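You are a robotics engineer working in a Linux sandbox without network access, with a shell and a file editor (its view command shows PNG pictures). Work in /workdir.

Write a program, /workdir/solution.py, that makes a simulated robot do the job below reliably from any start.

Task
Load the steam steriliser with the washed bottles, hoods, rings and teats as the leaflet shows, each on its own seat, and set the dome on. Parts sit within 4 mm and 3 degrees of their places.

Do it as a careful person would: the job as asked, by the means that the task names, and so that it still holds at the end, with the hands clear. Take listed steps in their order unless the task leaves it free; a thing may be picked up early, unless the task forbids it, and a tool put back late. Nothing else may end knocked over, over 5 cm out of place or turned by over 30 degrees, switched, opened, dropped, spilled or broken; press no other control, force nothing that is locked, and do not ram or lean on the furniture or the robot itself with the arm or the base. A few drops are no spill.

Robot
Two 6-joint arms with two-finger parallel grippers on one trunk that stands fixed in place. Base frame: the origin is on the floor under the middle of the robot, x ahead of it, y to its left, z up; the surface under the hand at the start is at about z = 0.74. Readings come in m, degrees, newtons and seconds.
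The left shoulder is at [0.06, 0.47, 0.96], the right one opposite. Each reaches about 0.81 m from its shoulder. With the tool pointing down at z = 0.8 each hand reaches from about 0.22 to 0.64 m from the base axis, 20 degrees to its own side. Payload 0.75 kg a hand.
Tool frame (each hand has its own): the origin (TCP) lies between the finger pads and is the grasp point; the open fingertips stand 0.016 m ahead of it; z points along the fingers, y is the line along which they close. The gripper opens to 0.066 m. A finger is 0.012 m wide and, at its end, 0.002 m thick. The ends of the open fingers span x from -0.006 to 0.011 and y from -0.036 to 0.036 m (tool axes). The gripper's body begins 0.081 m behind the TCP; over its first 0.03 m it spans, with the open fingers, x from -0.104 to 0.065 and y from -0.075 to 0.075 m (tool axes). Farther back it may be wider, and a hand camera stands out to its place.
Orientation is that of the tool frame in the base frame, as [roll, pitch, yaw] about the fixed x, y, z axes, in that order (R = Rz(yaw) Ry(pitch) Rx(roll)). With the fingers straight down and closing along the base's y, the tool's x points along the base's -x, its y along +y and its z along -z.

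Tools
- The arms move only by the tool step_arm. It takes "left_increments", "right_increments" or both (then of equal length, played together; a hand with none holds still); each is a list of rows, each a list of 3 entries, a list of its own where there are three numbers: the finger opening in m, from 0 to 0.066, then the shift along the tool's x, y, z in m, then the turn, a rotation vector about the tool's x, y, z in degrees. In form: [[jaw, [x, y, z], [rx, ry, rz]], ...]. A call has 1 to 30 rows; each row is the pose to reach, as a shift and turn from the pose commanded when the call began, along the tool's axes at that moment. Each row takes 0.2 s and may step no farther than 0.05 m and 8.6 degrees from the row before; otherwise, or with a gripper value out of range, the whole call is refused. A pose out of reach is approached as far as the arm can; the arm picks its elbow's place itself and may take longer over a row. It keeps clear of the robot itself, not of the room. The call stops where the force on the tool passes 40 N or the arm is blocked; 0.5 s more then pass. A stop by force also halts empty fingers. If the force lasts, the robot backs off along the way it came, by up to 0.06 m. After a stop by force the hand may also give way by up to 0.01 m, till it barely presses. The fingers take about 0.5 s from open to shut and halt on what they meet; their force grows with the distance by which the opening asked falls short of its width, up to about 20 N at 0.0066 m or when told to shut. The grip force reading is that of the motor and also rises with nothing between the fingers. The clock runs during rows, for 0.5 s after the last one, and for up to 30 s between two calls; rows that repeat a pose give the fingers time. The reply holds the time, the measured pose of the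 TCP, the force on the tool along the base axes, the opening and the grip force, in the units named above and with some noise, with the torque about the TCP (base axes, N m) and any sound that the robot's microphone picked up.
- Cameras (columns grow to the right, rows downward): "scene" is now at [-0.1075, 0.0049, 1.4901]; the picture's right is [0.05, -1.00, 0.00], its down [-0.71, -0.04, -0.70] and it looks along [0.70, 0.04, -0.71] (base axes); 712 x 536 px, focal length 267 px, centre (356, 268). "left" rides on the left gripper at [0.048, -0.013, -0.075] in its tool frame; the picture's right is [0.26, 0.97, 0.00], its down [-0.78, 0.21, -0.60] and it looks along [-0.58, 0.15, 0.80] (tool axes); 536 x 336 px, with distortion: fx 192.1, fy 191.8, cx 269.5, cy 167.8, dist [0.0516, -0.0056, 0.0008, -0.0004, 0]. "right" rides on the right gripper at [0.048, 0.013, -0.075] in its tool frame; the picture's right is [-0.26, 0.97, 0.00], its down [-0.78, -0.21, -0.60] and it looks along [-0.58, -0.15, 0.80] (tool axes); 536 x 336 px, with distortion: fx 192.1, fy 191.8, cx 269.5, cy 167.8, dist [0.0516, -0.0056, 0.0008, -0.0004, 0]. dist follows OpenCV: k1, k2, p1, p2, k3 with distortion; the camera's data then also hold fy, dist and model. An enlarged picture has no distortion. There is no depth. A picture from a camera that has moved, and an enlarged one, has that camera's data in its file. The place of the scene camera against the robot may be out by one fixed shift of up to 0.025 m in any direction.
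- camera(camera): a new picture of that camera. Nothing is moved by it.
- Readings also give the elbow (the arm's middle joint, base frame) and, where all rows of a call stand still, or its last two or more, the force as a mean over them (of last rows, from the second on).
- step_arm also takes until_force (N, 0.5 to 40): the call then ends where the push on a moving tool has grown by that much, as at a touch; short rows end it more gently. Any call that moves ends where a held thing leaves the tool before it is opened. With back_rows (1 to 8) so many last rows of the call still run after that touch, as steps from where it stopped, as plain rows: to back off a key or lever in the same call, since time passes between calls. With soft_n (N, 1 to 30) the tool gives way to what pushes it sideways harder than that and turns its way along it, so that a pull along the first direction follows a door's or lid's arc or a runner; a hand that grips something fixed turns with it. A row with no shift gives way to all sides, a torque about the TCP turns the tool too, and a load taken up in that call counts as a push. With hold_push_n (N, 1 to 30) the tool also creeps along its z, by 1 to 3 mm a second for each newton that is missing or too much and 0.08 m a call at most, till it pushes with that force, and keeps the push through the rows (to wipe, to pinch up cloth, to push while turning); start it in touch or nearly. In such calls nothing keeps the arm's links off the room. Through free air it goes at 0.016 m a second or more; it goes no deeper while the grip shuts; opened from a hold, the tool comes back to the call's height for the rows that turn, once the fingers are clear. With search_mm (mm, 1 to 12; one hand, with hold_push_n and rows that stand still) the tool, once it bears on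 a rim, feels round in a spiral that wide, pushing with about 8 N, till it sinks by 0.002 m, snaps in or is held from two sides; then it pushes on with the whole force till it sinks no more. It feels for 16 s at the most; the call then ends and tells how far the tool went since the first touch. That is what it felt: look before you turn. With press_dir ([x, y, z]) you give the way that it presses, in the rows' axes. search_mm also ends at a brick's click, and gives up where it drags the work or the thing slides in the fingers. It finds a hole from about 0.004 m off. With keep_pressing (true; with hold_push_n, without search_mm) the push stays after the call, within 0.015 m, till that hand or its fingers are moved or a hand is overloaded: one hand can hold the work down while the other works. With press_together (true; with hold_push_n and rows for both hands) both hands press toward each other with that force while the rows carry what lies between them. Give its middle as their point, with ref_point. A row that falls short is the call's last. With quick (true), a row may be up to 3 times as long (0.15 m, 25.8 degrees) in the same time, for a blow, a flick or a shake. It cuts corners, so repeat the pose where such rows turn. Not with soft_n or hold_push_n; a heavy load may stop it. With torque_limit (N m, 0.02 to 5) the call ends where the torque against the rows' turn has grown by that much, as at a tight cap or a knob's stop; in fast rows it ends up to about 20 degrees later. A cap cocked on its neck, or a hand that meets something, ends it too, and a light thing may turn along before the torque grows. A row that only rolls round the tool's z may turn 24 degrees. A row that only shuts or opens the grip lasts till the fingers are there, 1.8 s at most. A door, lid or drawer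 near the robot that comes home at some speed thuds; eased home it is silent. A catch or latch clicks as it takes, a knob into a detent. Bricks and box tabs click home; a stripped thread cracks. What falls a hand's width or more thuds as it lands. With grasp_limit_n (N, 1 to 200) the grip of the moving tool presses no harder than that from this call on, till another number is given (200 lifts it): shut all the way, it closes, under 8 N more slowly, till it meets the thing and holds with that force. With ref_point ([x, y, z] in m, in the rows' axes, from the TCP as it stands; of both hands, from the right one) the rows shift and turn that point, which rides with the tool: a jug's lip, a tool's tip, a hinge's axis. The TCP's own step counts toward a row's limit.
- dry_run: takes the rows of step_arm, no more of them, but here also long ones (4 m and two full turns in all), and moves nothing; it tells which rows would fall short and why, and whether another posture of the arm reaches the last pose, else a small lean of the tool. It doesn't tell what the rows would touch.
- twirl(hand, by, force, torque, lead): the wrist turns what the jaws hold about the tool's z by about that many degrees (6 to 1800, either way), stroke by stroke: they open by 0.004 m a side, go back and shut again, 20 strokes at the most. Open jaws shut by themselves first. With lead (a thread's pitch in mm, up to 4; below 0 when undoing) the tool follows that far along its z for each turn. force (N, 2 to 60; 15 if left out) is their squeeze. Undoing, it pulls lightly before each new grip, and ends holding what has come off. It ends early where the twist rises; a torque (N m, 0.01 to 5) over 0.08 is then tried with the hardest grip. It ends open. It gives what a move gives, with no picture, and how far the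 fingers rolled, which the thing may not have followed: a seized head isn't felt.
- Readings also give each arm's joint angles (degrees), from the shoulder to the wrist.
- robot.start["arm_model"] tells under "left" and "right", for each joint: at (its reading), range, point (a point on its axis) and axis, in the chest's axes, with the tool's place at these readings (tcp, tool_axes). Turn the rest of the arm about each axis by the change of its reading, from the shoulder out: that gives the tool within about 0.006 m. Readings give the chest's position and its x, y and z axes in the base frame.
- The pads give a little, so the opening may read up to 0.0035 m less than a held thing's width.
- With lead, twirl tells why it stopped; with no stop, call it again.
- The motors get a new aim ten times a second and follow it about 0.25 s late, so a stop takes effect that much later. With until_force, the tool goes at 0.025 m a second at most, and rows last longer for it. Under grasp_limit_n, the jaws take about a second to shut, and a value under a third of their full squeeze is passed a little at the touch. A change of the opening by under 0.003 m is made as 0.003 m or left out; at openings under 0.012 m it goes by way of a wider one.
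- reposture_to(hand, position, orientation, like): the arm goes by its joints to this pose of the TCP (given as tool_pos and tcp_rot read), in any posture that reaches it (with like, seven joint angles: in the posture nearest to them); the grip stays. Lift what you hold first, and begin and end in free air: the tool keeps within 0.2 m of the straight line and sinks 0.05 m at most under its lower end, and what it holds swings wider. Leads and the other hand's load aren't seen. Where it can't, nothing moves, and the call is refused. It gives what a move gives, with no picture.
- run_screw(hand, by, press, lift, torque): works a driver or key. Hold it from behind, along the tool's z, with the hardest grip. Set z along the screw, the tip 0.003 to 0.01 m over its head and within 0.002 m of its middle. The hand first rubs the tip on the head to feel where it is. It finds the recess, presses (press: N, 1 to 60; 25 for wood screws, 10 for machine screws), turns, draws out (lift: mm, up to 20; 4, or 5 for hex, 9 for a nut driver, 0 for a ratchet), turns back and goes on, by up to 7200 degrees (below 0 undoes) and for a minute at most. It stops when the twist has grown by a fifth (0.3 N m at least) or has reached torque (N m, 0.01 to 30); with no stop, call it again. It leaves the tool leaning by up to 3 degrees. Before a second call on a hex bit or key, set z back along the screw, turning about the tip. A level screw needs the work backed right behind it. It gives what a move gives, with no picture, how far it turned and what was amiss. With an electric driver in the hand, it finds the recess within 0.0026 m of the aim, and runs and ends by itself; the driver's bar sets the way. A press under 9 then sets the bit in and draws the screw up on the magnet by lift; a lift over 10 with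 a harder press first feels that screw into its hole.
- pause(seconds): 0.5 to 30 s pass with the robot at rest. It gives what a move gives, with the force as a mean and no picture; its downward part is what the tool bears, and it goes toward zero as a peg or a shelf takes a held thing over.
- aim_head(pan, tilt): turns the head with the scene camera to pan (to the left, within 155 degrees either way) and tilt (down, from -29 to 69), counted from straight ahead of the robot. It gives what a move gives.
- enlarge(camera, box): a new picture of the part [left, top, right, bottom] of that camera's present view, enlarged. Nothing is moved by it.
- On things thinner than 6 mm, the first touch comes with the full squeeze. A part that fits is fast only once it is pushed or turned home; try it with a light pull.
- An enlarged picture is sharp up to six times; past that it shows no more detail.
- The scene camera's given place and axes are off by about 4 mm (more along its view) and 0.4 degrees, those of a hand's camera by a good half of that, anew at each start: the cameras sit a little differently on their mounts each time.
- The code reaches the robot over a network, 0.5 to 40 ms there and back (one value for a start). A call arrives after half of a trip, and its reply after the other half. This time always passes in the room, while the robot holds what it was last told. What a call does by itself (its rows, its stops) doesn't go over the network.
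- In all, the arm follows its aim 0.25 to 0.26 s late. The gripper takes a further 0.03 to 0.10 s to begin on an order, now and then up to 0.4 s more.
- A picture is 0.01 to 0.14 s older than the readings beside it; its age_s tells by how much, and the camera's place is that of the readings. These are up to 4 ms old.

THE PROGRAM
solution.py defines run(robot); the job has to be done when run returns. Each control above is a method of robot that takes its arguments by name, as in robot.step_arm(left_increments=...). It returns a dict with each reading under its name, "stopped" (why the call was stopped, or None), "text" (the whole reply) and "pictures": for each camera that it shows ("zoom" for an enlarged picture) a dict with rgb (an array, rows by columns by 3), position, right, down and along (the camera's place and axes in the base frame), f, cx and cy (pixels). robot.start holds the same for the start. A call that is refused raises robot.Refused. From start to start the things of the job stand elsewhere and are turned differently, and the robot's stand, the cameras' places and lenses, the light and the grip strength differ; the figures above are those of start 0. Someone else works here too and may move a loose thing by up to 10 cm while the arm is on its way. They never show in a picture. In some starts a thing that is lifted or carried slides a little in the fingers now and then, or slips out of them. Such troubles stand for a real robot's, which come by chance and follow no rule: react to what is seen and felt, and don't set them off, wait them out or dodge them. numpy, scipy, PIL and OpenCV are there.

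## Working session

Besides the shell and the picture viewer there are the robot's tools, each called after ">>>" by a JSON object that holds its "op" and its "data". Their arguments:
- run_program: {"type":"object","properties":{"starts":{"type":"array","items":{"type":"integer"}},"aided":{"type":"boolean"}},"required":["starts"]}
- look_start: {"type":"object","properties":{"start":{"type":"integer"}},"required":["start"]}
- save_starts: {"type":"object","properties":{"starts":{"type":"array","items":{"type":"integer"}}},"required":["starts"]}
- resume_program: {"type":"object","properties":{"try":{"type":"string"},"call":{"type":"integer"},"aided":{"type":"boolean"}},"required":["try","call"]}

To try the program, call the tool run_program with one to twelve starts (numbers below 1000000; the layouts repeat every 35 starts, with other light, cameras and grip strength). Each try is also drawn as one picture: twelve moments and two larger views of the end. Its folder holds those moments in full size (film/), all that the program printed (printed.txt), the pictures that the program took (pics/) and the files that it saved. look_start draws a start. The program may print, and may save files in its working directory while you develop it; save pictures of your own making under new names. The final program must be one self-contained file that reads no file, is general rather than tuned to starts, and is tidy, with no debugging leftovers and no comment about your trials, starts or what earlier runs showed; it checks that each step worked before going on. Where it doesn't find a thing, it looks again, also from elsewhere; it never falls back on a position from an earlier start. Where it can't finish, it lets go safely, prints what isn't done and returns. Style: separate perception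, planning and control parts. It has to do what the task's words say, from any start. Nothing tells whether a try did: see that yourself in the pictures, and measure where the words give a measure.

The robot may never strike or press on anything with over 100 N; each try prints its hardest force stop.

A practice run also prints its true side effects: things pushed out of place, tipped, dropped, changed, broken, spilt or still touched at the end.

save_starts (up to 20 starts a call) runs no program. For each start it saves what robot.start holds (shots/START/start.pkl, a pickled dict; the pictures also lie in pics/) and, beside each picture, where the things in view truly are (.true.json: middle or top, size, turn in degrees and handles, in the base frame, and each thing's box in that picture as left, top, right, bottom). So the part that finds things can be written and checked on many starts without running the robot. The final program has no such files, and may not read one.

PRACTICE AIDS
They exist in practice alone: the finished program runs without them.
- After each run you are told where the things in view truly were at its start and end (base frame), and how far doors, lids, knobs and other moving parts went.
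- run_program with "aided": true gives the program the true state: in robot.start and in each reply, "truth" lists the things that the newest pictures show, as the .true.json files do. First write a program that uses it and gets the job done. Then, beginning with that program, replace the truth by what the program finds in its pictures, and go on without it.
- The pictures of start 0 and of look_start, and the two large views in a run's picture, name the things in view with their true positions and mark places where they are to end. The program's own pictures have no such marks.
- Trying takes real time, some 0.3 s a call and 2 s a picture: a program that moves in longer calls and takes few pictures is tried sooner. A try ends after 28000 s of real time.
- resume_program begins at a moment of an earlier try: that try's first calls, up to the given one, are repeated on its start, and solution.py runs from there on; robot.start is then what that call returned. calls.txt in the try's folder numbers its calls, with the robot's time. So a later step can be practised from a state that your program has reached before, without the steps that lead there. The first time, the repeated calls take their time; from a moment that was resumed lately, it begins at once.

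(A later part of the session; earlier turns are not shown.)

>>> {"op": "run_program", "data": {"starts": [2,1,4,6,7,9]}}

```text
start 2: the program ran to its end; ended at 717 s after 560 calls; force stops 0; side effects: none; picture: runs/017_start2/film.png
truly, at the start (base frame, m): steam steriliser middle [0.376, 0.05, 0.832], turned -90.0 degrees; purple washed hood middle [0.411, 0.466, 0.767], turned -90.0 degrees; purple washed ring middle [0.337, 0.466, 0.754], turned -90.0 degrees; purple washed bottle middle [0.493, 0.392, 0.79], turned 90.0 degrees; amber teat middle [0.269, 0.466, 0.765], turned -90.0 degrees; purple washed hood middle [0.411, 0.392, 0.767], turned -90.0 degrees; purple washed ring middle [0.337, 0.392, 0.754], turned -90.0 degrees; amber teat middle [0.269, 0.392, 0.765], turned -90.0 degrees; purple washed bottle middle [0.493, 0.466, 0.79], turned 90.0 degrees; purple washed bottle middle [0.493, 0.318, 0.79], turned 90.0 degrees; purple washed hood middle [0.411, 0.318, 0.767], turned -90.0 degrees; purple washed ring middle [0.337, 0.318, 0.754], turned -90.0 degrees; upper rack middle [0.296, -0.185, 0.762], turned -90.0 degrees; amber teat middle [0.269, 0.318, 0.765], turned -90.0 degrees; purple washed bottle middle [0.493, 0.244, 0.79], turned 90.0 degrees; purple washed hood middle [0.411, 0.244, 0.767], turned -90.0 degrees
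truly, at the end (base frame, m): steam steriliser middle [0.376, 0.05, 0.832], turned -90.0 degrees; purple washed hood middle [0.305, 0.05, 0.823], turned -121.0 degrees; purple washed ring middle [0.376, 0.114, 0.912], turned -99.0 degrees; purple washed bottle middle [0.325, -0.002, 0.846], turned 130.0 degrees; amber teat middle [0.33, 0.097, 0.925], turned -130.0 degrees; purple washed ring middle [0.313, 0.05, 0.912], turned -179.0 degrees; amber teat middle [0.421, 0.097, 0.925], turned -120.0 degrees; purple washed bottle middle [0.427, 0.0, 0.846], turned 110.0 degrees; purple washed hood middle [0.375, -0.021, 0.823], turned -120.0 degrees; purple washed ring middle [0.377, -0.013, 0.912], turned -170.0 degrees; upper rack middle [0.376, 0.05, 0.921], turned -90.0 degrees; amber teat middle [0.329, 0.004, 0.925], turned -169.0 degrees; purple washed bottle middle [0.325, 0.1, 0.846], turned 90.0 degrees; purple washed hood middle [0.376, 0.12, 0.823], turned -180.0 degrees; steriliser dome middle [0.376, 0.05, 0.893], turned -81.0 degrees; purple washed ring middle [0.438, 0.05, 0.912], turned -90.0 degrees
Setback: the hood is not where it was.
The steriliser is loaded and its dome is on.
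END [560 717s] real 920

start 1: the program ran to its end; ended at 764 s after 593 calls; force stops 0; side effects: none; picture: runs/017_start1/film.png
truly, at the start (base frame, m): steam steriliser middle [0.426, 0.1, 0.832], turned -90.0 degrees; purple washed hood middle [0.461, 0.516, 0.767], turned -90.0 degrees; purple washed ring middle [0.387, 0.516, 0.754], turned -90.0 degrees; purple washed bottle middle [0.543, 0.442, 0.79], turned 90.0 degrees; amber teat middle [0.319, 0.516, 0.765], turned -90.0 degrees; purple washed hood middle [0.461, 0.442, 0.767], turned -90.0 degrees; purple washed ring middle [0.387, 0.442, 0.754], turned -90.0 degrees; amber teat middle [0.319, 0.442, 0.765], turned -90.0 degrees; purple washed bottle middle [0.543, 0.516, 0.79], turned 90.0 degrees; purple washed bottle middle [0.543, 0.368, 0.79], turned 90.0 degrees; purple washed hood middle [0.461, 0.368, 0.767], turned -90.0 degrees; purple washed ring middle [0.387, 0.368, 0.754], turned -90.0 degrees; upper rack middle [0.346, -0.135, 0.762], turned -90.0 degrees; amber teat middle [0.319, 0.368, 0.765], turned -90.0 degrees; purple washed bottle middle [0.543, 0.294, 0.79], turned 90.0 degrees; purple washed hood middle [0.461, 0.294, 0.767], turned -90.0 degrees
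truly, at the end (base frame, m): steam steriliser middle [0.426, 0.1, 0.832], turned -90.0 degrees; purple washed hood middle [0.425, 0.029, 0.823], turned -20.0 degrees; purple washed ring middle [0.363, 0.099, 0.912], turned -170.0 degrees; purple washed bottle middle [0.376, 0.051, 0.846], turned 136.0 degrees; amber teat middle [0.471, 0.147, 0.925], turned -140.0 degrees; purple washed ring middle [0.489, 0.101, 0.912], turned 111.0 degrees; amber teat middle [0.381, 0.054, 0.925], turned -119.0 degrees; purple washed hood middle [0.355, 0.1, 0.823], turned -40.0 degrees; purple washed ring middle [0.427, 0.037, 0.912], turned 31.0 degrees; upper rack middle [0.426, 0.1, 0.921], turned -89.0 degrees; amber teat middle [0.472, 0.054, 0.925], turned -79.0 degrees; purple washed bottle middle [0.375, 0.15, 0.846], turned 80.0 degrees; purple washed hood middle [0.426, 0.172, 0.823], turned -120.0 degrees; steriliser dome middle [0.426, 0.1, 0.893], turned -90.0 degrees; purple washed ring middle [0.425, 0.163, 0.912], turned -29.0 degrees; amber teat middle [0.379, 0.145, 0.925], turned 170.0 degrees
Setback: the left hand could not get its bearings.
Setback: the right hand could not get its bearings.
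The steriliser is loaded and its dome is on.
END [593 764s] real 941

start 4: the program ran to its end; ended at 748 s after 595 calls; force stops 0; side effects: none; picture: runs/017_start4/film.png
truly, at the start (base frame, m): steam steriliser middle [0.476, 0.05, 0.832], turned -90.0 degrees; purple washed hood middle [0.51, 0.466, 0.767], turned -88.0 degrees; purple washed ring middle [0.436, 0.464, 0.754], turned -88.0 degrees; purple washed bottle middle [0.595, 0.395, 0.79], turned 92.0 degrees; amber teat middle [0.369, 0.462, 0.765], turned -88.0 degrees; purple washed hood middle [0.513, 0.392, 0.767], turned -88.0 degrees; purple washed ring middle [0.439, 0.39, 0.754], turned -88.0 degrees; amber teat middle [0.371, 0.388, 0.765], turned -88.0 degrees; purple washed bottle middle [0.592, 0.469, 0.79], turned 92.0 degrees; purple washed bottle middle [0.597, 0.321, 0.79], turned 92.0 degrees; purple washed hood middle [0.515, 0.318, 0.767], turned -88.0 degrees; purple washed ring middle [0.441, 0.316, 0.754], turned -88.0 degrees; upper rack middle [0.396, -0.185, 0.762], turned -90.0 degrees; amber teat middle [0.374, 0.314, 0.765], turned -88.0 degrees; purple washed bottle middle [0.6, 0.247, 0.79], turned 92.0 degrees; purple washed hood middle [0.518, 0.244, 0.767], turned -88.0 degrees
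truly, at the end (base frame, m): steam steriliser middle [0.476, 0.05, 0.832], turned -90.0 degrees; purple washed hood middle [0.477, -0.022, 0.823], turned -8.0 degrees; purple washed ring middle [0.476, 0.112, 0.912], turned -176.0 degrees; purple washed bottle middle [0.426, -0.001, 0.846], turned 123.0 degrees; amber teat middle [0.429, 0.095, 0.925], turned -57.0 degrees; purple washed ring middle [0.412, 0.049, 0.912], turned -97.0 degrees; amber teat middle [0.52, 0.097, 0.925], turned -157.0 degrees; purple washed hood middle [0.405, 0.049, 0.823], turned -38.0 degrees; upper rack middle [0.475, 0.05, 0.921], turned -90.0 degrees; amber teat middle [0.521, 0.003, 0.925], turned -127.0 degrees; purple washed bottle middle [0.424, 0.1, 0.846], turned 82.0 degrees; steriliser dome middle [0.476, 0.049, 0.893], turned -60.0 degrees; purple washed ring middle [0.476, -0.013, 0.912], turned 21.0 degrees; amber teat middle [0.43, 0.005, 0.925], turned -97.0 degrees; cooktop dial middle [0.02, 0.759, 0.887], turned to 210.0 degrees (shut 210.0, open 0.0)
truly, parts that move: cooktop dial turns from 210 (shut) to 0 (open) degrees: 210 at the start, 210 to 210 on the way, 210 at the end
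The steriliser is loaded and its dome is on.
END [595 748s] real 994

start 6: the program ran to its end; ended at 874 s after 729 calls; force stops 0; side effects: none; picture: runs/017_start6/film.png
truly, at the start (base frame, m): steam steriliser middle [0.476, 0.1, 0.832], turned -90.0 degrees; purple washed hood middle [0.511, 0.516, 0.767], turned -90.0 degrees; purple washed ring middle [0.437, 0.516, 0.754], turned -90.0 degrees; purple washed bottle middle [0.593, 0.442, 0.79], turned 90.0 degrees; amber teat middle [0.369, 0.516, 0.765], turned -90.0 degrees; purple washed hood middle [0.511, 0.442, 0.767], turned -90.0 degrees; purple washed ring middle [0.437, 0.442, 0.754], turned -90.0 degrees; amber teat middle [0.369, 0.442, 0.765], turned -90.0 degrees; purple washed bottle middle [0.593, 0.516, 0.79], turned 90.0 degrees; purple washed bottle middle [0.593, 0.368, 0.79], turned 90.0 degrees; purple washed hood middle [0.511, 0.368, 0.767], turned -90.0 degrees; purple washed ring middle [0.437, 0.368, 0.754], turned -90.0 degrees; upper rack middle [0.386, -0.123, 0.762], turned -90.0 degrees; amber teat middle [0.369, 0.368, 0.765], turned -90.0 degrees; purple washed bottle middle [0.593, 0.294, 0.79], turned 90.0 degrees; purple washed hood middle [0.511, 0.294, 0.767], turned -90.0 degrees
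truly, at the end (base frame, m): steam steriliser middle [0.476, 0.1, 0.832], turned -90.0 degrees; purple washed ring middle [0.413, 0.1, 0.912], turned -170.0 degrees; amber teat middle [0.431, 0.147, 0.925], turned -71.0 degrees; purple washed hood middle [0.476, 0.029, 0.823], turned -50.0 degrees; purple washed ring middle [0.476, 0.164, 0.912], turned -160.0 degrees; amber teat middle [0.522, 0.146, 0.925], turned -99.0 degrees; purple washed bottle middle [0.425, 0.05, 0.846], turned 129.0 degrees; purple washed ring middle [0.538, 0.101, 0.912], turned -80.0 degrees; upper rack middle [0.476, 0.101, 0.921], turned -91.0 degrees; amber teat middle [0.522, 0.055, 0.925], turned -90.0 degrees; purple washed bottle middle [0.424, 0.151, 0.846], turned 90.0 degrees; purple washed hood middle [0.406, 0.1, 0.823], turned -40.0 degrees; steriliser dome middle [0.475, 0.101, 0.893], turned -93.0 degrees; purple washed ring middle [0.477, 0.037, 0.912], turned 30.0 degrees; amber teat middle [0.429, 0.056, 0.925], turned -91.0 degrees; drying tray middle [0.481, 0.405, 0.757], turned -90.0 degrees
Setback: the right hand could not get its bearings.
Setback: the dome is not where it was.
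The steriliser is loaded and its dome is on.
END [729 873s] real 1111

start 7: the program ran to its end; ended at 912 s after 732 calls; force stops 0; side effects: none; picture: runs/017_start7/film.png
truly, at the start (base frame, m): steam steriliser middle [0.376, 0.1, 0.832], turned -90.0 degrees; purple washed hood middle [0.411, 0.516, 0.767], turned -90.0 degrees; purple washed ring middle [0.337, 0.516, 0.754], turned -90.0 degrees; purple washed bottle middle [0.493, 0.442, 0.79], turned 90.0 degrees; amber teat middle [0.269, 0.516, 0.765], turned -90.0 degrees; purple washed hood middle [0.411, 0.442, 0.767], turned -90.0 degrees; purple washed ring middle [0.337, 0.442, 0.754], turned -90.0 degrees; amber teat middle [0.269, 0.442, 0.765], turned -90.0 degrees; purple washed bottle middle [0.493, 0.516, 0.79], turned 90.0 degrees; purple washed bottle middle [0.493, 0.368, 0.79], turned 90.0 degrees; purple washed hood middle [0.411, 0.368, 0.767], turned -90.0 degrees; purple washed ring middle [0.337, 0.368, 0.754], turned -90.0 degrees; upper rack middle [0.287, -0.138, 0.762], turned -85.0 degrees; amber teat middle [0.269, 0.368, 0.765], turned -90.0 degrees; purple washed bottle middle [0.493, 0.294, 0.79], turned 90.0 degrees; purple washed hood middle [0.411, 0.294, 0.767], turned -90.0 degrees
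truly, at the end (base frame, m): steam steriliser middle [0.376, 0.1, 0.832], turned -90.0 degrees; purple washed hood middle [0.376, 0.029, 0.823], turned -11.0 degrees; purple washed ring middle [0.312, 0.1, 0.912], turned 79.0 degrees; amber teat middle [0.33, 0.146, 0.925], turned -90.0 degrees; purple washed ring middle [0.375, 0.037, 0.912], turned -91.0 degrees; amber teat middle [0.419, 0.052, 0.925], turned -51.0 degrees; purple washed bottle middle [0.324, 0.05, 0.846], turned 121.0 degrees; purple washed bottle middle [0.326, 0.152, 0.846], turned 70.0 degrees; purple washed hood middle [0.304, 0.1, 0.823], turned -40.0 degrees; purple washed ring middle [0.437, 0.097, 0.912], turned -104.0 degrees; upper rack middle [0.375, 0.099, 0.921], turned -91.0 degrees; amber teat middle [0.328, 0.054, 0.925], turned -99.0 degrees; steriliser dome middle [0.376, 0.1, 0.893], turned -82.0 degrees; purple washed ring middle [0.377, 0.161, 0.912], turned -111.0 degrees; amber teat middle [0.422, 0.145, 0.925], turned -99.0 degrees; drying tray middle [0.381, 0.405, 0.757], turned -90.0 degrees
Setback: the left hand could not get its bearings.
Setback: the right hand could not get its bearings.
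Setback: the right hand could not get its bearings.
Setback: the right hand could not get its bearings.
The steriliser is loaded and its dome is on.
END [732 912s] real 1190

start 9: the program ran to its end; ended at 834 s after 681 calls; force stops 0; side effects: none; picture: runs/017_start9/film.png
truly, at the start (base frame, m): steam steriliser middle [0.476, 0.1, 0.832], turned -90.0 degrees; purple washed hood middle [0.515, 0.517, 0.767], turned -87.0 degrees; purple washed ring middle [0.441, 0.513, 0.754], turned -87.0 degrees; purple washed bottle middle [0.6, 0.447, 0.79], turned 93.0 degrees; amber teat middle [0.373, 0.509, 0.765], turned -87.0 degrees; purple washed hood middle [0.519, 0.443, 0.767], turned -87.0 degrees; purple washed ring middle [0.445, 0.439, 0.754], turned -87.0 degrees; amber teat middle [0.377, 0.435, 0.765], turned -87.0 degrees; purple washed bottle middle [0.597, 0.521, 0.79], turned 93.0 degrees; purple washed bottle middle [0.604, 0.373, 0.79], turned 93.0 degrees; purple washed hood middle [0.522, 0.369, 0.767], turned -87.0 degrees; purple washed ring middle [0.449, 0.365, 0.754], turned -87.0 degrees; upper rack middle [0.385, -0.124, 0.762], turned -88.0 degrees; amber teat middle [0.381, 0.362, 0.765], turned -87.0 degrees; purple washed bottle middle [0.608, 0.299, 0.79], turned 93.0 degrees; purple washed hood middle [0.526, 0.295, 0.767], turned -87.0 degrees
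truly, at the end (base frame, m): steam steriliser middle [0.476, 0.1, 0.832], turned -90.0 degrees; purple washed ring middle [0.413, 0.1, 0.912], turned -167.0 degrees; amber teat middle [0.43, 0.055, 0.925], turned -117.0 degrees; purple washed hood middle [0.477, 0.03, 0.823], turned -46.0 degrees; purple washed ring middle [0.476, 0.162, 0.912], turned -85.0 degrees; amber teat middle [0.521, 0.147, 0.925], turned -97.0 degrees; purple washed bottle middle [0.424, 0.051, 0.846], turned 124.0 degrees; purple washed ring middle [0.538, 0.101, 0.912], turned -77.0 degrees; upper rack middle [0.476, 0.1, 0.921], turned -89.0 degrees; amber teat middle [0.522, 0.055, 0.925], turned -86.0 degrees; purple washed bottle middle [0.426, 0.152, 0.846], turned 83.0 degrees; purple washed hood middle [0.405, 0.101, 0.823], turned -37.0 degrees; steriliser dome middle [0.476, 0.101, 0.893], turned -84.0 degrees; purple washed ring middle [0.476, 0.037, 0.912], turned 33.0 degrees; amber teat middle [0.429, 0.146, 0.925], turned -28.0 degrees
The steriliser is loaded and its dome is on.
END [681 834s] real 1083
```

```bash
cd /workdir && ls runs | tail -20 && wc -l src/*.py && for d in runs/017_*; do echo == $d; grep -E "SETBACK|ASKEW|SLID|REPLANNED" $d/trace.txt; done
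```

```text
009_start3
010_start0
010_start3
011_start0
011_start3
012_start0
012_start8
013_start0
013_start8
014_start8
015_start0
016_start2
016_start5
016_start8
017_start1
017_start2
017_start4
017_start6
017_start7
017_start9
   17 src/00_head.py
  119 src/10_geometry.py
  158 src/20_outline.py
  186 src/25_things.py
  201 src/27_robot.py
  214 src/30_fitting.py
  178 src/40_seeing.py
  170 src/50_planning.py
  129 src/60_control.py
  169 src/70_job.py
 1541 total
== runs/017_start1
[32 45s] SETBACK the left hand could not get its bearings
[56 86s]   inhand hood True SLID sup 0.62 chi 0.4 (0.2 -0.0 0.1 -0.1 0.2 0.0) sup 0.88 chi 0.4 (0.6 0.1 0.2 -0.7 2.9 0.3) n 40 sq 1.000
[518 684s] SETBACK the right hand could not get its bearings
== runs/017_start2
[21 31s] SETBACK the hood is not where it was
== runs/017_start4
== runs/017_start6
[102 145s]   inhand hood True SLID sup 0.62 chi 0.9 (0.5 0.1 -0.1 0.1 0.7 -0.1) sup 0.83 chi 0.3 (1.2 0.2 -1.1 -0.0 2.0 -0.0) n 42 sq 1.000
[519 658s] SETBACK the right hand could not get its bearings
[592 736s] SETBACK the dome is not where it was
[602 744s] SURVEY 20 ste 0.87/0.87 0.0|tra 0.90/0.94 0.0|dom 0.03/0.10 1.1 ASKEW (1.1 1.0 8.1 0.0)|GONE|rac* 0.57/0.57 0.3|rin* 0.86/0.81 0.0|rin* 0.87/0.85 0.0|rin* 0.87/0.86 0.0|rin* 0.84/0.82 0.0|tea* 0.84/0.85 0.0|tea* 0.82/0.82 0.0|tea* 0.84/0.85 0.1|tea* 0.78/0.75 0.0
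== runs/017_start7
[32 45s] SETBACK the left hand could not get its bearings
[583 771s] SETBACK the right hand could not get its bearings
[602 786s] SETBACK the right hand could not get its bearings
[654 840s] SETBACK the right hand could not get its bearings
== runs/017_start9
[574 728s] PUT dome REPLANNED grip error (-7.5 2.0 -3.5 -0.8 -1.4 -0.1)
```

```bash
cd /workdir && cat src/70_job.py
```

```text
# =====================================================================================
# The job
# =====================================================================================

PARKED = {"left": pose([0.25, 0.55, 1.1], DOWN), "right": pose([0.25, -0.5, 1.1], DOWN)}
MOST_SETBACKS = 6


def has_slid(local, planned):
    """Whether a thing sits in the hand so differently that the hand's way has to be planned again."""
    step = difference(inverse(local), inverse(planned))
    return norm(step[:3]) > 5 * MM or norm(step[3:]) > 5


class Job:
    def __init__(self, robot):
        self.room = Room()
        self.arms = [Arm(robot, side) for side in SIDES]
        self.eyes = Eyes(robot, self.arms, self.room)
        self.planner = Planner(self.arms, self.room)

    def travel(self, arm, goal):
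        """Go by a clear way to a pose over the goal; tells whether the reach allowed that."""
        margin = TRAVEL_MARGIN + 2 * max(arm.uncertainty(arm.tool.place), arm.uncertainty(goal))
        path, whole = self.planner.route(arm, arm.tool.place, goal, margin, arm.held, arm.held and inverse(arm.held.local))
        arm.follow(path, FAST)
        return whole

    def park(self, arm):
        if miss(arm.tool.place, PARKED[arm.side])[0] > 50:
            self.travel(arm, PARKED[arm.side])

    def approach(self, arm, goal, unsure=None):
        """Come to hover over the goal, with looks on the way until the hand's place is sure."""
        for _ in range(6):
            arrived = self.travel(arm, goal)
            picture = self.eyes.look(arm, unsure)
            if arrived and arm.uncertainty(goal) < 3 * MM:
                return picture
        raise Setback(f"the {arm.side} hand could not get its bearings")

    def rehearse(self, move):
        """Get the hand's bearings at the goal while it is empty, as a wide load will block its camera's view."""
        goal = move.goal @ move.grip
        if move.thing.kind.count == 1 and move.arm.uncertainty(goal) > 1.6 * MM:
            self.approach(move.arm, goal @ pose([0, 0, -60 * MM]))
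            self.approach(move.arm, goal)

    def pick(self, move):
        arm, thing = move.arm, move.thing

        def sight(picture, shift):
            if not self.eyes.refit(thing, picture, standing_doubt(thing, shift)):
                raise Setback(f"the {thing.kind.name} is not where it was")

        thing.attach(None)
        thing.local = move.start
        sight(self.approach(arm, self.planner.viewpoint(move), thing), 3)
        self.approach(arm, thing.place @ move.grip, thing)
        above = max(arm.tool.position[2] - (thing.place @ move.grip)[2, 3], 0)
        arm.bring(arm.tool, raised(thing.place @ move.grip, above), [2, 5, 2, 2])
        arm.bring(arm.tool, thing.place @ move.grip, [1.5, 1.5, 1.5, 2])
        sight(self.eyes.look(arm, thing), 1.5)
        if np.any(miss(arm.tool.place, thing.place @ move.grip) > [1.3, 1.5, 1.5, 2]):
            arm.bring(arm.tool, thing.place @ move.grip, [1.3, 1.5, 1.5, 2])
        arm.grasp(thing)
        arm.follow([raised(arm.tool.place, (thing.kind.handling.lift + 5) * MM)])
        self.check_grip(arm, self.eyes.look(arm))

    def check_grip(self, arm, picture):
        if not (arm.feels(arm.held.kind) and self.eyes.see_in_hand(arm, picture)):
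            raise Setback(f"the {arm.held.kind.name} is not seen in the hand")

    def line_up(self, arm, goal, sideways):
        """Bring the held thing to a pose, and correct until the pictures show it there."""
        tolerances = np.array([sideways, 1.5, 1.2, 2])
        for _ in range(4):
            arm.bring(arm.held, goal, tolerances * 0.7)
            before = arm.held.position[2]
            self.check_grip(arm, self.eyes.look(arm))
            if arm.held.position[2] > before + 5 * MM:
                raise Setback(f"the {arm.held.kind.name} has met something on its way down")
            if np.all(miss(arm.held.place, goal) < tolerances):
                return
        if np.any(miss(arm.held.place, goal) > 2 * tolerances):
            raise Setback(f"the {arm.held.kind.name} does not go to its place")

    def carry(self, move):
        """Bring the held thing over its goal, which is turned anew whenever it has slid; tells that goal."""
        arm, grip, goal = move.arm, inverse(move.grip), move.goal
        for _ in range(4):
            if has_slid(arm.held.local, grip):
                grip, goal = arm.held.local, self.planner.turned_for_grip(arm, goal)
                if goal is None:
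                    break
            self.check_grip(arm, self.approach(arm, goal @ inverse(arm.held.local)))
            if not has_slid(arm.held.local, grip):
                return goal
        raise Setback(f"the {arm.held.kind.name} has slid too far in the fingers")

    def put(self, arm, goal):
        thing = arm.held
        arm.bring(thing, raised(goal, thing.position[2] - goal[2, 3]), [2, 5, 2, 2])
        for height, sideways in thing.kind.handling.stages:
            self.line_up(arm, raised(goal, height * MM), sideways)
        arm.release()
        thing.local = goal
        pictures = [self.eyes.look(arm, thing)] + ([self.eyes.close_up(thing)] if thing.kind is DOME else [])
        fit = self.eyes.see_at_rest(thing, *pictures)
        if support(fit) > 0.35:
            thing.local = fit.local
        self.room.settle(thing)
        self.travel(arm, arm.tool.place)
        if not (support(fit) > 0.35 and thing.sits_on(goal)):
            raise Setback(f"the {thing.kind.name} is not seen to sit where it was put")

    def put_back(self, arm):
        """Set the held thing down where it was taken from, without relying on the cameras."""
        try:
            self.travel(arm, arm.taken_from @ inverse(arm.held.local))
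            arm.bring(arm.held, raised(arm.taken_from, arm.held.position[2] - arm.taken_from[2, 3]), [2, 5, 2, 2])
            arm.bring(arm.held, raised(arm.taken_from, 1.5 * MM), [2, 1.5, 2, 2], tries=2)
        finally:
            arm.release()

    def stand_back(self):
        """Put back what the hands hold, and take them out of the way."""
        for arm in self.arms:
            if arm.held and arm.feels(arm.held.kind):
                self.put_back(arm)
            elif arm.held:
                self.room.remove(arm.held)
                arm.release()
            self.park(arm)

    def do_step(self, kind):
        """Seat all things of one kind."""
        while self.room.free_seats(kind):
            if self.eyes.missing(kind):
                raise Setback(f"a {kind.name} is not to be found")
            move = self.planner.next_move(self.room.loose(kind), self.planner.next_seat(kind))
            if move is None:
                raise Setback(f"there is no way to bring a {kind.name} to its seat")
            for arm in self.arms:
                if arm is not move.arm:
                    self.park(arm)
            move.arm.jaw = open_width(kind)
            self.rehearse(move)
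            self.pick(move)
            self.put(move.arm, self.carry(move))

    def run(self):
        setbacks = 0
        while setbacks < MOST_SETBACKS:
            try:
                self.stand_back()
                self.eyes.survey()
                if not self.room.undone():
                    print("The steriliser is loaded and its dome is on.")
                    return
                self.do_step(self.room.undone()[0][0])
            except Setback as setback:
                print(f"Setback: {setback}.")
                setbacks += 1
        print("Not done:", ", ".join(f"{count} x {kind.name}" for kind, count in self.room.undone()))


def run(robot):
    Job(robot).run()
```

```bash
cd /workdir && cat src/40_seeing.py
```

```text
# =====================================================================================
# Perception: what the cameras tell about the room and the hands
# =====================================================================================

WORKSPACE = (0.15, -0.52, 0.80, 0.72)       # x0, y0, x1, y1 of the table top that is searched
ENLARGEMENT = 4


def standing_doubt(thing, shift):
    """How a thing at rest may be off."""
    askew = tilt_of(thing.place) > 2
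    return doubt(shift, 2 if askew else 0.8, 3 * askew, 0.7 * shift if thing.kind.period else 0)


def grip_doubt(thing, slide):
    """How a held thing may be off, in the tool's axes: it slides and turns most readily between the pads."""
    sideways, twist = (0.7 + 0.1 * slide) * MM, 0.8 + 0.4 * slide
    twists = about(PAD - thing.local[:3, 3], np.diag([slide * MM, sideways, slide * MM, twist, 1.5 * slide, twist]))
    return block_diag(twists, 0.03) if thing.kind.handling.soft else twists


class Eyes:
    """Keeps the room, and the hands' calibrations, in step with the pictures."""

    def __init__(self, robot, arms, room):
        self.robot, self.arms, self.room = robot, arms, room
        self.overview = robot.start["pictures"]["scene"]
        self.scene_camera = Frame(camera_pose(self.overview))
        self.levelled = False

    def scene_picture(self, points):
        """Enlarged scene pictures round the points, joined into one, with the arms left out."""
        whole = Picture(self.overview, self.scene_camera)
        pixels = np.clip(whole.project(apply(inverse(self.scene_camera.place), points)), 0, whole.size)
        tile = whole.size // ENLARGEMENT
        counts = np.clip(np.ceil(np.ptp(pixels, axis=0) / tile), 1, ENLARGEMENT).astype(int)
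        corner = np.clip((pixels.min(0) + pixels.max(0) - counts * tile) / 2, 0, whole.size - counts * tile).astype(int)
        tiles = [[self.robot.enlarge(camera="scene", box=[int(edge) for edge in (*start, *(start + tile))])["pictures"]["zoom"]
                  for start in (corner + tile * [column, row] for column in range(counts[0]))] for row in range(counts[1])]
        joined = np.vstack([np.hstack([data["rgb"] for data in row]) for row in tiles])
        picture = Picture({**tiles[0][0], "rgb": joined}, self.scene_camera)
        ball = 45 * MM * np.r_[np.eye(3), -np.eye(3)]
        for arm in self.arms:
            for prism in hand_prisms(arm.side, arm.opening):
                picture.cover(apply(arm.tool.place, prism.reshape(-1, 3)))
            joints = arm.chain.links(arm.joints)[[1, 2, 4], :3, 3]
            for one, other in zip(joints, joints[1:]):
                picture.cover(np.r_[one + ball, other + ball])
        return picture

    def close_up(self, thing):
        return self.scene_picture([apply(thing.place, thing.shape.middle)])

    def hand_picture(self, arm):
        data = self.robot.camera(camera=arm.side)["pictures"][arm.side]
        picture = Picture(data, arm.camera)
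        if not arm.mount_known and arm.held is None:
            fingers = Thing(None, np.eye(4), arm.tool, fingertip_shape(arm.opening))
            unknowns = np.kron(np.eye(2), arm.camera.local[:3, :3]) @ doubt(1.3, 2.6, 0.15, 0.15)
            fit = locate(arm.camera, unknowns, [picture], [fingers], [])
            if support(fit) > 0.7:
                arm.camera.local, arm.mount_known = fit.local, True
        for prism in finger_prisms(arm.opening):
            picture.cover(apply(arm.tool.place, prism.reshape(-1, 3)))
        return picture

    def orient(self, arm, picture, landmarks):
        """Find where the hand truly is from things whose places are known; tells whether that worked."""
        fit = locate(arm.tool, arm.calibration.doubt(arm.joints), [picture], landmarks, self.room)
        trusted = support(fit) > 0.45 and sum(fit.found.values()) >= 25 and norm(fit.change) < 7
        if trusted:
            arm.calibration.learn(arm.joints, fit)
            arm.set_reading(arm.reading)
        return trusted

    def look(self, arm, unsure=None):
        """Take a hand picture and orient the hand by all that stands still, but for one thing."""
        picture = self.hand_picture(arm)
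        self.orient(arm, picture, [thing for thing in self.room if thing not in (unsure, arm.held)])
        return picture

    def fit(self, thing, unknowns, *pictures):
        return locate(thing, unknowns, pictures, [thing], self.room)

    def refit(self, thing, picture, unknowns):
        """Correct a thing's place from a picture; tells whether it was seen."""
        fit = self.fit(thing, unknowns, picture)
        seen = support(fit) > 0.4 and norm(fit.change) < 5
        if seen:
            thing.local = fit.local
        return seen

    def see_in_hand(self, arm, picture):
        """Correct the place of a held thing: near where it was gripped, unless the picture clearly shows that it slid."""
        thing = arm.held
        thing.local = arm.grip
        firm, slid = (self.fit(thing, grip_doubt(thing, slide), picture) for slide in (0.7, 6))
        fit = slid if support(slid) > support(firm) + 0.15 or norm(firm.change) > 3.5 else firm
        seen = support(fit) > 0.4
        if seen:
            thing.local = fit.local
        if thing.kind is DOME:      # its rim hangs too far below the hand's own camera
            seen = self.refit(thing, self.close_up(thing), about(PAD - thing.local[:3, 3], doubt(0.3, 0.3, 2, 2)))
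        if fit is slid or thing.kind is DOME:
            arm.grip = thing.local
        return seen

    def see_at_rest(self, thing, *pictures):
        """The fit of a thing that rests on something: level, unless the pictures clearly show it askew."""
        yaw = 2 if thing.kind.period else 0
        level, askew = (self.fit(thing, unknowns, *pictures) for unknowns in (doubt(1.5, 0.7, 0.5, yaw), doubt(4, 4, 6, yaw)))
        leaning = miss(askew.local, thing.local)[2] > 4 * askew.spread[3:5].max()
        return askew if support(askew) > support(level) + (0.05 if leaning else 0.17) else level

    def confirm(self, thing, picture):
        """Follow a shift of a thing; False where the picture has a free view of its place and does not show it."""
        fit = self.see_at_rest(thing, picture)
        if support(fit) > 0.6 and fit.expected[thing] >= 30:
            thing.local = fit.local
            self.room.settle(thing)
        return fit.expected[thing] < 20 or support(fit) > (0.25 if self.room.is_seated(thing) else 0.45)

    def missing(self, kind):
        return kind.count - len(self.room.of_kind(kind))

    def take_in(self, kind, picture, places, unknowns, least=0.55):
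        """Add a thing at that one of the places where it fits the picture best, if it fits well."""
        thing, fits = Thing(kind, None), []
        for thing.local in places:
            fits.append(self.fit(thing, unknowns, picture))
        best = max(fits, key=support)
        if support(best) > least:
            thing.local = best.local
            self.room.append(thing)
            self.room.settle(thing)

    def find(self, kind, picture):
        """Add the missing things of a kind that the picture shows upright, on free ground or on their seats."""
        unknowns = doubt(3, 0 if self.levelled else 12, 0, 5 if kind.period else 0)
        peaks = scan(picture, kind, WORKSPACE, TABLE + 2 * MM) if self.missing(kind) else []
        for _, place in peaks[:4 * self.missing(kind) + 8]:
            spot = self.room.ground(place[:3, 3])
            if self.missing(kind) and not self.room.is_taken(spot, kind.radius):
                yaws = range(-kind.period // 2, max(kind.period // 2, 1), 15)
                self.take_in(kind, picture, [upright(spot, yaw) for yaw in yaws], unknowns)
        for seat in self.room.free_seats(kind):
            if self.missing(kind):
                self.take_in(kind, picture, [seat], unknowns / 2)

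    def find_tray(self, picture):
        peaks = [peak for yaw in range(-40, 41, 8) for peak in scan(picture, TRAY, WORKSPACE, TABLE, rot([0, 0, yaw]), 4)]
        if peaks:
            self.take_in(TRAY, picture, [max(peaks, key=lambda peak: peak[0])[1]], doubt(8, yaw=4), 0.35)

    def level_scene_camera(self, steriliser, picture):
        """Move the scene camera's frame so that the steriliser stands upright on the table."""
        self.refit(steriliser, picture, doubt(12, 12, 0.5, 2))
        standing = upright([*steriliser.position[:2], TABLE], bearing(steriliser.place[:3, 0]))
        self.scene_camera.local = standing @ inverse(steriliser.place) @ self.scene_camera.local
        steriliser.local, self.levelled = standing, True

    def survey(self):
        """Look over the whole table: forget the things that have gone, and find those that are missing."""
        x0, y0, x1, y1 = WORKSPACE
        picture = self.scene_picture([(x, y, z) for x in (x0, x1) for y in (y0, y1) for z in (TABLE, TABLE + 0.1)])
        for thing in list(self.room):
            if not (self.room.is_covered(thing) or self.confirm(thing, picture)):
                self.room.remove(thing)
        self.find(STERILISER, picture)
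        if not self.levelled:
            if not self.room:
                raise Setback("the steriliser is not to be seen")
            self.level_scene_camera(self.room[0], picture)
        if self.missing(TRAY):
            self.find_tray(picture)
        for kind in (DOME, RACK, RING, TEAT, BOTTLE, HOOD):
            self.find(kind, picture)
        return picture
```

```bash
cd /workdir && cat src/00_head.py src/10_geometry.py src/25_things.py
```

```text
"""Load the steam steriliser as its leaflet shows: hoods, bottles, upper rack, rings, teats, dome.

Perception fits the edges of known shapes to the pictures; planning chooses grips and routes by
reach and clearance; control makes up for the joints' friction and for the error of their readings.
Poses are 4 x 4 matrices, lengths are in m (shapes in mm) and angles in degrees.
"""
import functools
import itertools
import math
from collections import Counter, namedtuple

import cv2
import numpy as np
from scipy.linalg import block_diag
from scipy.spatial.transform import Rotation


# =====================================================================================
# Geometry
# =====================================================================================

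MM = 0.001
UP = np.array([0.0, 0.0, 1.0])


def norm(vector):
    return float(np.linalg.norm(vector))


def wrap(angle, period=360.0):
    return (angle + period / 2) % period - period / 2


def polar(radius, angle, height=0.0):
    return np.array([radius * math.cos(math.radians(angle)), radius * math.sin(math.radians(angle)), height])


def bearing(vector):
    return math.degrees(math.atan2(vector[1], vector[0]))


def rot(vector):
    """Rotation matrix of a rotation vector."""
    return cv2.Rodrigues(np.radians(np.asarray(vector, float)))[0]


def rot_vector(matrix):
    return np.degrees(Rotation.from_matrix(matrix).as_rotvec())


def pose(position=(0, 0, 0), rotation=None):
    matrix = np.eye(4)
    matrix[:3, 3] = position
    if rotation is not None:
        matrix[:3, :3] = rotation
    return matrix


def upright(position, yaw=0.0):
    return pose(position, rot([0, 0, yaw]))


def inverse(matrix):
    return pose(-matrix[:3, :3].T @ matrix[:3, 3], matrix[:3, :3].T)


def apply(matrix, points):
    return np.asarray(points) @ matrix[:3, :3].T + matrix[:3, 3]


def raised(matrix, height):
    return pose(matrix[:3, 3] + height * UP, matrix[:3, :3])


def twisted(matrix, change):
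    """The pose after a shift and a turn about its own origin, both in the outer frame's axes."""
    return pose(matrix[:3, 3] + change[:3], rot(change[3:]) @ matrix[:3, :3])


def difference(a, b):
    """The twist that leads from pose b to pose a."""
    return np.r_[a[:3, 3] - b[:3, 3], rot_vector(a[:3, :3] @ b[:3, :3].T)]


def between(start, end, share):
    return twisted(start, difference(end, start) * share)


def miss(place, goal):
    """How far a pose is from a goal: sideways and in height (mm), in tilt and in yaw."""
    step = difference(goal, place)
    return np.array([norm(step[:2]) / MM, abs(step[2]) / MM, norm(step[3:5]), abs(step[5])])


def doubt(shift=0.0, height=0.0, tilt=0.0, yaw=0.0):
    """Columns of the twists by which a pose may be off, at one standard deviation (mm, degrees)."""
    spreads = np.array([shift * MM, shift * MM, height * MM, tilt, tilt, yaw])
    return np.diag(spreads)[:, spreads > 0]


def about(point, twists):
    """The same twists, turning about a point that lies so far from the origin."""
    return np.r_[twists[:3] + np.cross(point, np.radians(twists[3:]), axis=0), twists[3:]]


def tilt_of(matrix):
    return math.degrees(math.acos(np.clip(matrix[2, 2], -1, 1)))


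def levelled(matrix):
    """The pose turned by the least angle that makes its z axis point up."""
    axis = np.cross(matrix[:3, 2], UP)
    return twisted(matrix, np.r_[0, 0, 0, axis / max(norm(axis), 1e-9) * tilt_of(matrix)])


class Frame:
    """A pose that may ride on another frame."""

    squash = 1.0        # how far a grip has narrowed it along its y axis

    def __init__(self, local, parent=None):
        self.local, self.parent = local, parent

    @property
    def place(self):
        return self.local if self.parent is None else self.parent.place @ self.local

    @property
    def position(self):
        return self.place[:3, 3]

    def attach(self, parent):
        self.local = self.place if parent is None else inverse(parent.place) @ self.place
        self.parent = parent


# =====================================================================================
# The things of the job (mm, from each thing's foot)
# =====================================================================================

TABLE = 0.74
TRAY_FLOOR, TRAY_HALF = 4.0, 157.0
FLOOR = 60.2                    # the steriliser's floor
FLANGE = FLOOR + 98.0           # the ledge on its post
PADS = [polar(71.43, angle)[:2] for angle in range(0, 360, 90)]
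PEGS = [polar(71.43, angle)[:2] for angle in range(45, 360, 90)]
DISCS = [polar(63, angle)[:2] for angle in range(0, 360, 90)]
COLLARS = [polar(65, angle)[:2] for angle in range(45, 360, 90)]

# shape: all edges; mark: the round ones, to search by; bulk: cylinders (x, y, z0, z1, r) to keep clear of;
# radius: of its footprint; period: the turn after which it looks the same (0 if round).
Kind = namedtuple("Kind", "name shape mark bulk radius period count handling")
# width, height: where the fingers take it; squeeze: N; lift: how far it must rise to be free of its seat;
# stages: (height over the seat, sideways tolerance) at which it is lined up on the way down; soft: it gives in a grip.
Handling = namedtuple("Handling", "width height squeeze lift stages soft", defaults=[False])


def make_kind(name, shape, bulk, handling=None, mark=None, period=0, count=4):
    bulk = np.array(bulk, float) * MM
    return Kind(name, shape, mark or shape, bulk, bulk[:, 4].max(), period, count, handling)


def tray_kind():
    floor = [(0, 0, 0, TRAY_FLOOR, 1.3 * TRAY_HALF)]
    lip = [(*(rot([0, 0, turn]) @ [TRAY_HALF, along, 0])[:2], 0, 11, 5)
           for turn in range(0, 360, 90) for along in range(-152, 153, 8)]
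    pegs = [(112, y, 0, 34, 6) for y in range(-111, 112, 74)]
    return make_kind("tray", Shape([Block([(158.4, 0), (159.6, 11)], SLATE, 6)]), floor + lip + pegs, period=90, count=1)


def steriliser_kind():
    pad = [(0, 0), (20.38, 0), (20.38, 5.1), (17.3, 8.1), (0, 8.1)]
    peg = [(0, 0), (13.44, 0), (13.44, 7.2), (4.85, 20.5), (3.9, 50), (0, 50)]
    post = [(0, 0), (8.8, 0), (8.8, 85.7), (19.83, 96), (19.83, 98), (0, 98)]
    turned = [([(r, FLOOR + z) for r, z in profile], centre)
              for profile, centres in ((pad, PADS), (peg, PEGS), (post, [(0, 0)])) for centre in centres]
    rim = [Circle(111.97, FLOOR + 8, BRIGHT, spacing=6), Circle(107.07, FLOOR + 8, BRIGHT, (-1, 0), spacing=6)]
    features = [*rim, Block([(6, FLANGE), (6, FLOOR + 120), (3, FLOOR + 125)], GREEN, 1.5),
                *(Circle(20.5 + 10.61 * i, FLOOR, LINE, spacing=6) for i in range(8)),
                *(Lathe(profile, GREEN, centre) for profile, centre in turned)]
    opaque = [*solid([(107.07, FLOOR), (107.07, FLOOR + 8)], hollow=True), *solid([(6, FLANGE), (6, 180)]),
              *solid([(110, 0), (110, FLOOR - 1)]), *(row for profile, centre in turned for row in solid(profile, centre))]
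    bulk = [(0, 0, 0, FLOOR + 8, 116), (0, 0, FLOOR, 185, 8.8), (0, 0, FLOOR, FLANGE, 20),
            *((*centre, FLOOR, FLOOR + 50, 5) for centre in PEGS), *((*centre, FLOOR, FLOOR + 15, 12) for centre in PEGS)]
    mark = Shape([Circle(107.07, FLOOR + 8, WHITE, (-1, 0)), rim[0], Lathe(turned[-1][0], GREEN)])
    return make_kind("steriliser", Shape(features, opaque), bulk, mark=mark, period=90, count=1)


def rack_kind():
    plate = [(0, 0), (90, 0), (90, 4), (0, 4)]
    disc = [(0, 4), (17.9, 4), (17.9, 9), (15.1, 12), (0, 12)]
    collar = [(13, 4), (15.93, 4), (15.93, 9.6), (12, 9.6), (12, 4), (13, 4)]
    features = [Lathe(plate, GREEN, spacing=5), Block([(11.9, 4), (11.9, 45)], DARK), Block([(6.7, 45), (6.7, 45.01)], DARK),
                *(Lathe(disc, WHITE, centre) for centre in DISCS), *(Lathe(collar, WHITE, centre) for centre in COLLARS)]
    opaque = [*solid(plate), *solid([(12, 4), (12, 44)]), *(row for centre in DISCS for row in solid(disc, centre))]
    bulk = [(0, 0, 0, 4, 90), (0, 0, 4, 45, 14), *((*centre, 4, 12, 18) for centre in DISCS),
            *((*centre, 4, 9.7, 16) for centre in COLLARS)]
    return make_kind("rack", Shape(features, opaque), bulk, Handling(23.8, 32, 200, 29, [(34, 1.2), (12, 1.0), (2, 2.0)]),
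                     Shape(features[:1]), period=90, count=1)


def dome_kind():
    band = [(104, 0), (105.8, 0), (105.8, 14), (102.8, 14), (102.8, 0), (104, 0)]
    knob = [(0, 160), (13.65, 160), (16.7, 184), (15, 187), (0, 187)]
    shape = Shape([Lathe(band, GREEN, spacing=6), Lathe(knob, GREEN, spacing=2)], solid(knob))
    stages = [(160, 3.0), (110, 2.0), (96, 1.2), (52, 1.5), (12, 1.5), (2, 2.5)]
    bulk = [(0, 0, 0, 160, 106), (0, 0, 160, 187, 16.9)]
    return make_kind("dome", shape, bulk, Handling(32, 173, 200, 152, stages), count=1)


def hood_kind():
    features = [Circle(24.7, 0, PURPLE, (1, -1), face=(1, 0)), Circle(24.7, 8.8, PURPLE, (-1, 1), face=(1, 0)),
                Circle(24.7, 8.8, LILAC, (1, 1), spacing=6, face=(-1, 0.01)),
                Circle(22.1, 8.8, LILAC, (-1, 0), spacing=6, face=(-1, 0.01))]
    shape = Shape(features, clear=solid([(24.7, 0), (23.5, 30), (14, 47)]))
    return make_kind("hood", shape, [(0, 0, 0, 36, 25), (0, 0, 36, 47, 20)], Handling(49, 22, 10, 9, [(11, 1.5), (1.5, 2.3)]),
                     Shape(features[:2]))


def bottle_kind():
    features = [Circle(radius, height, PURPLE, (0, way), face=(1, 0))
                for radius, height, way in ((25.7, 21.9, -1), (26.55, 32.5, 1), (26.55, 82.9, -1), (26.55, 87.7, 1))]
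    shape = Shape(features, clear=solid([(17.5, 0), (17.5, 14), (26.5, 27), (26.5, 92)]))
    return make_kind("bottle", shape, [(0, 0, 0, 20, 19), (0, 0, 20, 92, 26.5)],
                     Handling(53, 76, 12, 54, [(58, 3.0), (16, 1.5), (2, 2.0)]))


def ring_kind():
    profile = [(0, 0), (23.25, 0), (23.25, 11), (21.3, 11), (21.3, 19.5), (20.45, 20.4), (0, 20.4)]
    shape = Shape([Lathe(profile, PURPLE), Circle(13.67, 20.4, BRIGHT, (-1, 0))], solid(profile))
    return make_kind("ring", shape, [(0, 0, 0, 20.4, 23.25)], Handling(46.5, 10, 12, 9, [(11, 1.5), (1.5, 2.3)]))


def teat_kind():
    profile = [(0, 3.65), (18.25, 3.65), (18.25, 6.3), (12.2, 6.3), (12.2, 18.4), (11.5, 20), (4.9, 27.5), (4.95, 34.3),
               (5.73, 37.7), (3.7, 41.3), (0, 42)]
    bulk = [(0, 0, 0, 6.3, 18.25), (0, 0, 6.3, 23, 12.2), (0, 0, 23, 42, 6)]
    return make_kind("teat", Shape([Lathe(profile, AMBER, spacing=2)], solid(profile)), bulk,
                     Handling(24.4, 16, 8, 5, [(6, 0.9), (1, 1.6)], soft=True))


TRAY, STERILISER, RACK, DOME = tray_kind(), steriliser_kind(), rack_kind(), dome_kind()
HOOD, BOTTLE, RING, TEAT = hood_kind(), bottle_kind(), ring_kind(), teat_kind()

# The leaflet's steps: what is placed, what carries its seats, where these lie, and the height of its foot.
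LEAFLET = [
    (HOOD, STERILISER, PADS, FLOOR),
    (BOTTLE, STERILISER, PEGS, FLOOR),
    (RACK, STERILISER, [(0, 0)], FLANGE),
    (RING, RACK, DISCS, 4.0),
    (TEAT, RACK, COLLARS, 6.0),
    (DOME, STERILISER, [(0, 0)], FLOOR),
]
SEATED = np.array([3.2, 2.5, 3.0, 2.5])     # the most that a thing may miss its seat by, as `miss` tells it


class Thing(Frame):
    """A thing in the room; it rides on a hand while held and on its carrier once seated."""

    def __init__(self, kind, local, parent=None, shape=None):
        super().__init__(local, parent)
        self.kind, self.shape = kind, shape or kind.shape

    def sits_on(self, seat):
        off = inverse(seat) @ self.place
        turn = abs(wrap(bearing(off[:3, 0]), self.kind.period)) if self.kind.period else 0.0
        return bool(np.all([norm(off[:2, 3]) / MM, abs(off[2, 3]) / MM, tilt_of(off), turn] < SEATED))


class Room(list):
    """The things whose places are known."""

    def of_kind(self, kind):
        return [thing for thing in self if thing.kind is kind]

    def ground(self, position):
        """The point of the table, or of the tray's floor, under a position."""
        on_tray = any(np.abs(apply(inverse(tray.place), position)[:2]).max() < TRAY_HALF * MM for tray in self.of_kind(TRAY))
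        return np.array([*position[:2], TABLE + on_tray * TRAY_FLOOR * MM])

    def is_taken(self, position, radius):
        return any(norm(position[:2] - thing.position[:2]) < 0.8 * (radius + thing.kind.radius)
                   for thing in self if thing.kind is not TRAY)

    def seats(self, kind):
        """The poses in which things of this kind are to end, each with its carrier."""
        return [(carrier.place @ pose(np.array([*spot, height]) * MM), carrier)
                for placed, carrying, spots, height in LEAFLET if placed is kind
                for carrier in self.of_kind(carrying) for spot in spots]

    def is_seated(self, thing):
        return any(thing.sits_on(seat) for seat, _ in self.seats(thing.kind))

    def riders(self, carrier):
        return [thing for thing in self if thing.parent is carrier]

    def is_covered(self, thing):
        """Whether the thing is seated under the rack or the dome."""
        steps = [kind for kind, *_ in LEAFLET]
        return self.is_seated(thing) and any(self.is_seated(cover) for kind in (RACK, DOME) for cover in self.of_kind(kind)
                                             if steps.index(kind) > steps.index(thing.kind))

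    def loose(self, kind):
        return [thing for thing in self.of_kind(kind) if not self.is_seated(thing)]

    def free_seats(self, kind):
        return [seat for seat, _ in self.seats(kind) if not any(thing.sits_on(seat) for thing in self.of_kind(kind))]

    def undone(self):
        """For each step of the leaflet that is not finished: the kind and how many of it are not seated."""
        counts = [(kind, kind.count - sum(map(self.is_seated, self.of_kind(kind)))) for kind, *_ in LEAFLET]
        return [(kind, count) for kind, count in counts if count]

    def settle(self, thing):
        """Let a thing that was seen on a seat, or upright on the ground, rest level there; on a seat it rides on its carrier."""
        thing.attach(None)
        yaw = bearing(thing.place[:3, 0])
        ground = upright([*thing.position[:2], TABLE] if thing.kind is TRAY else self.ground(thing.position), yaw)
        for seat, carrier in [(ground, None), *self.seats(thing.kind)]:
            if thing.sits_on(seat):
                thing.local = upright([*thing.position[:2], seat[2, 3]], yaw)
                thing.attach(carrier)
```

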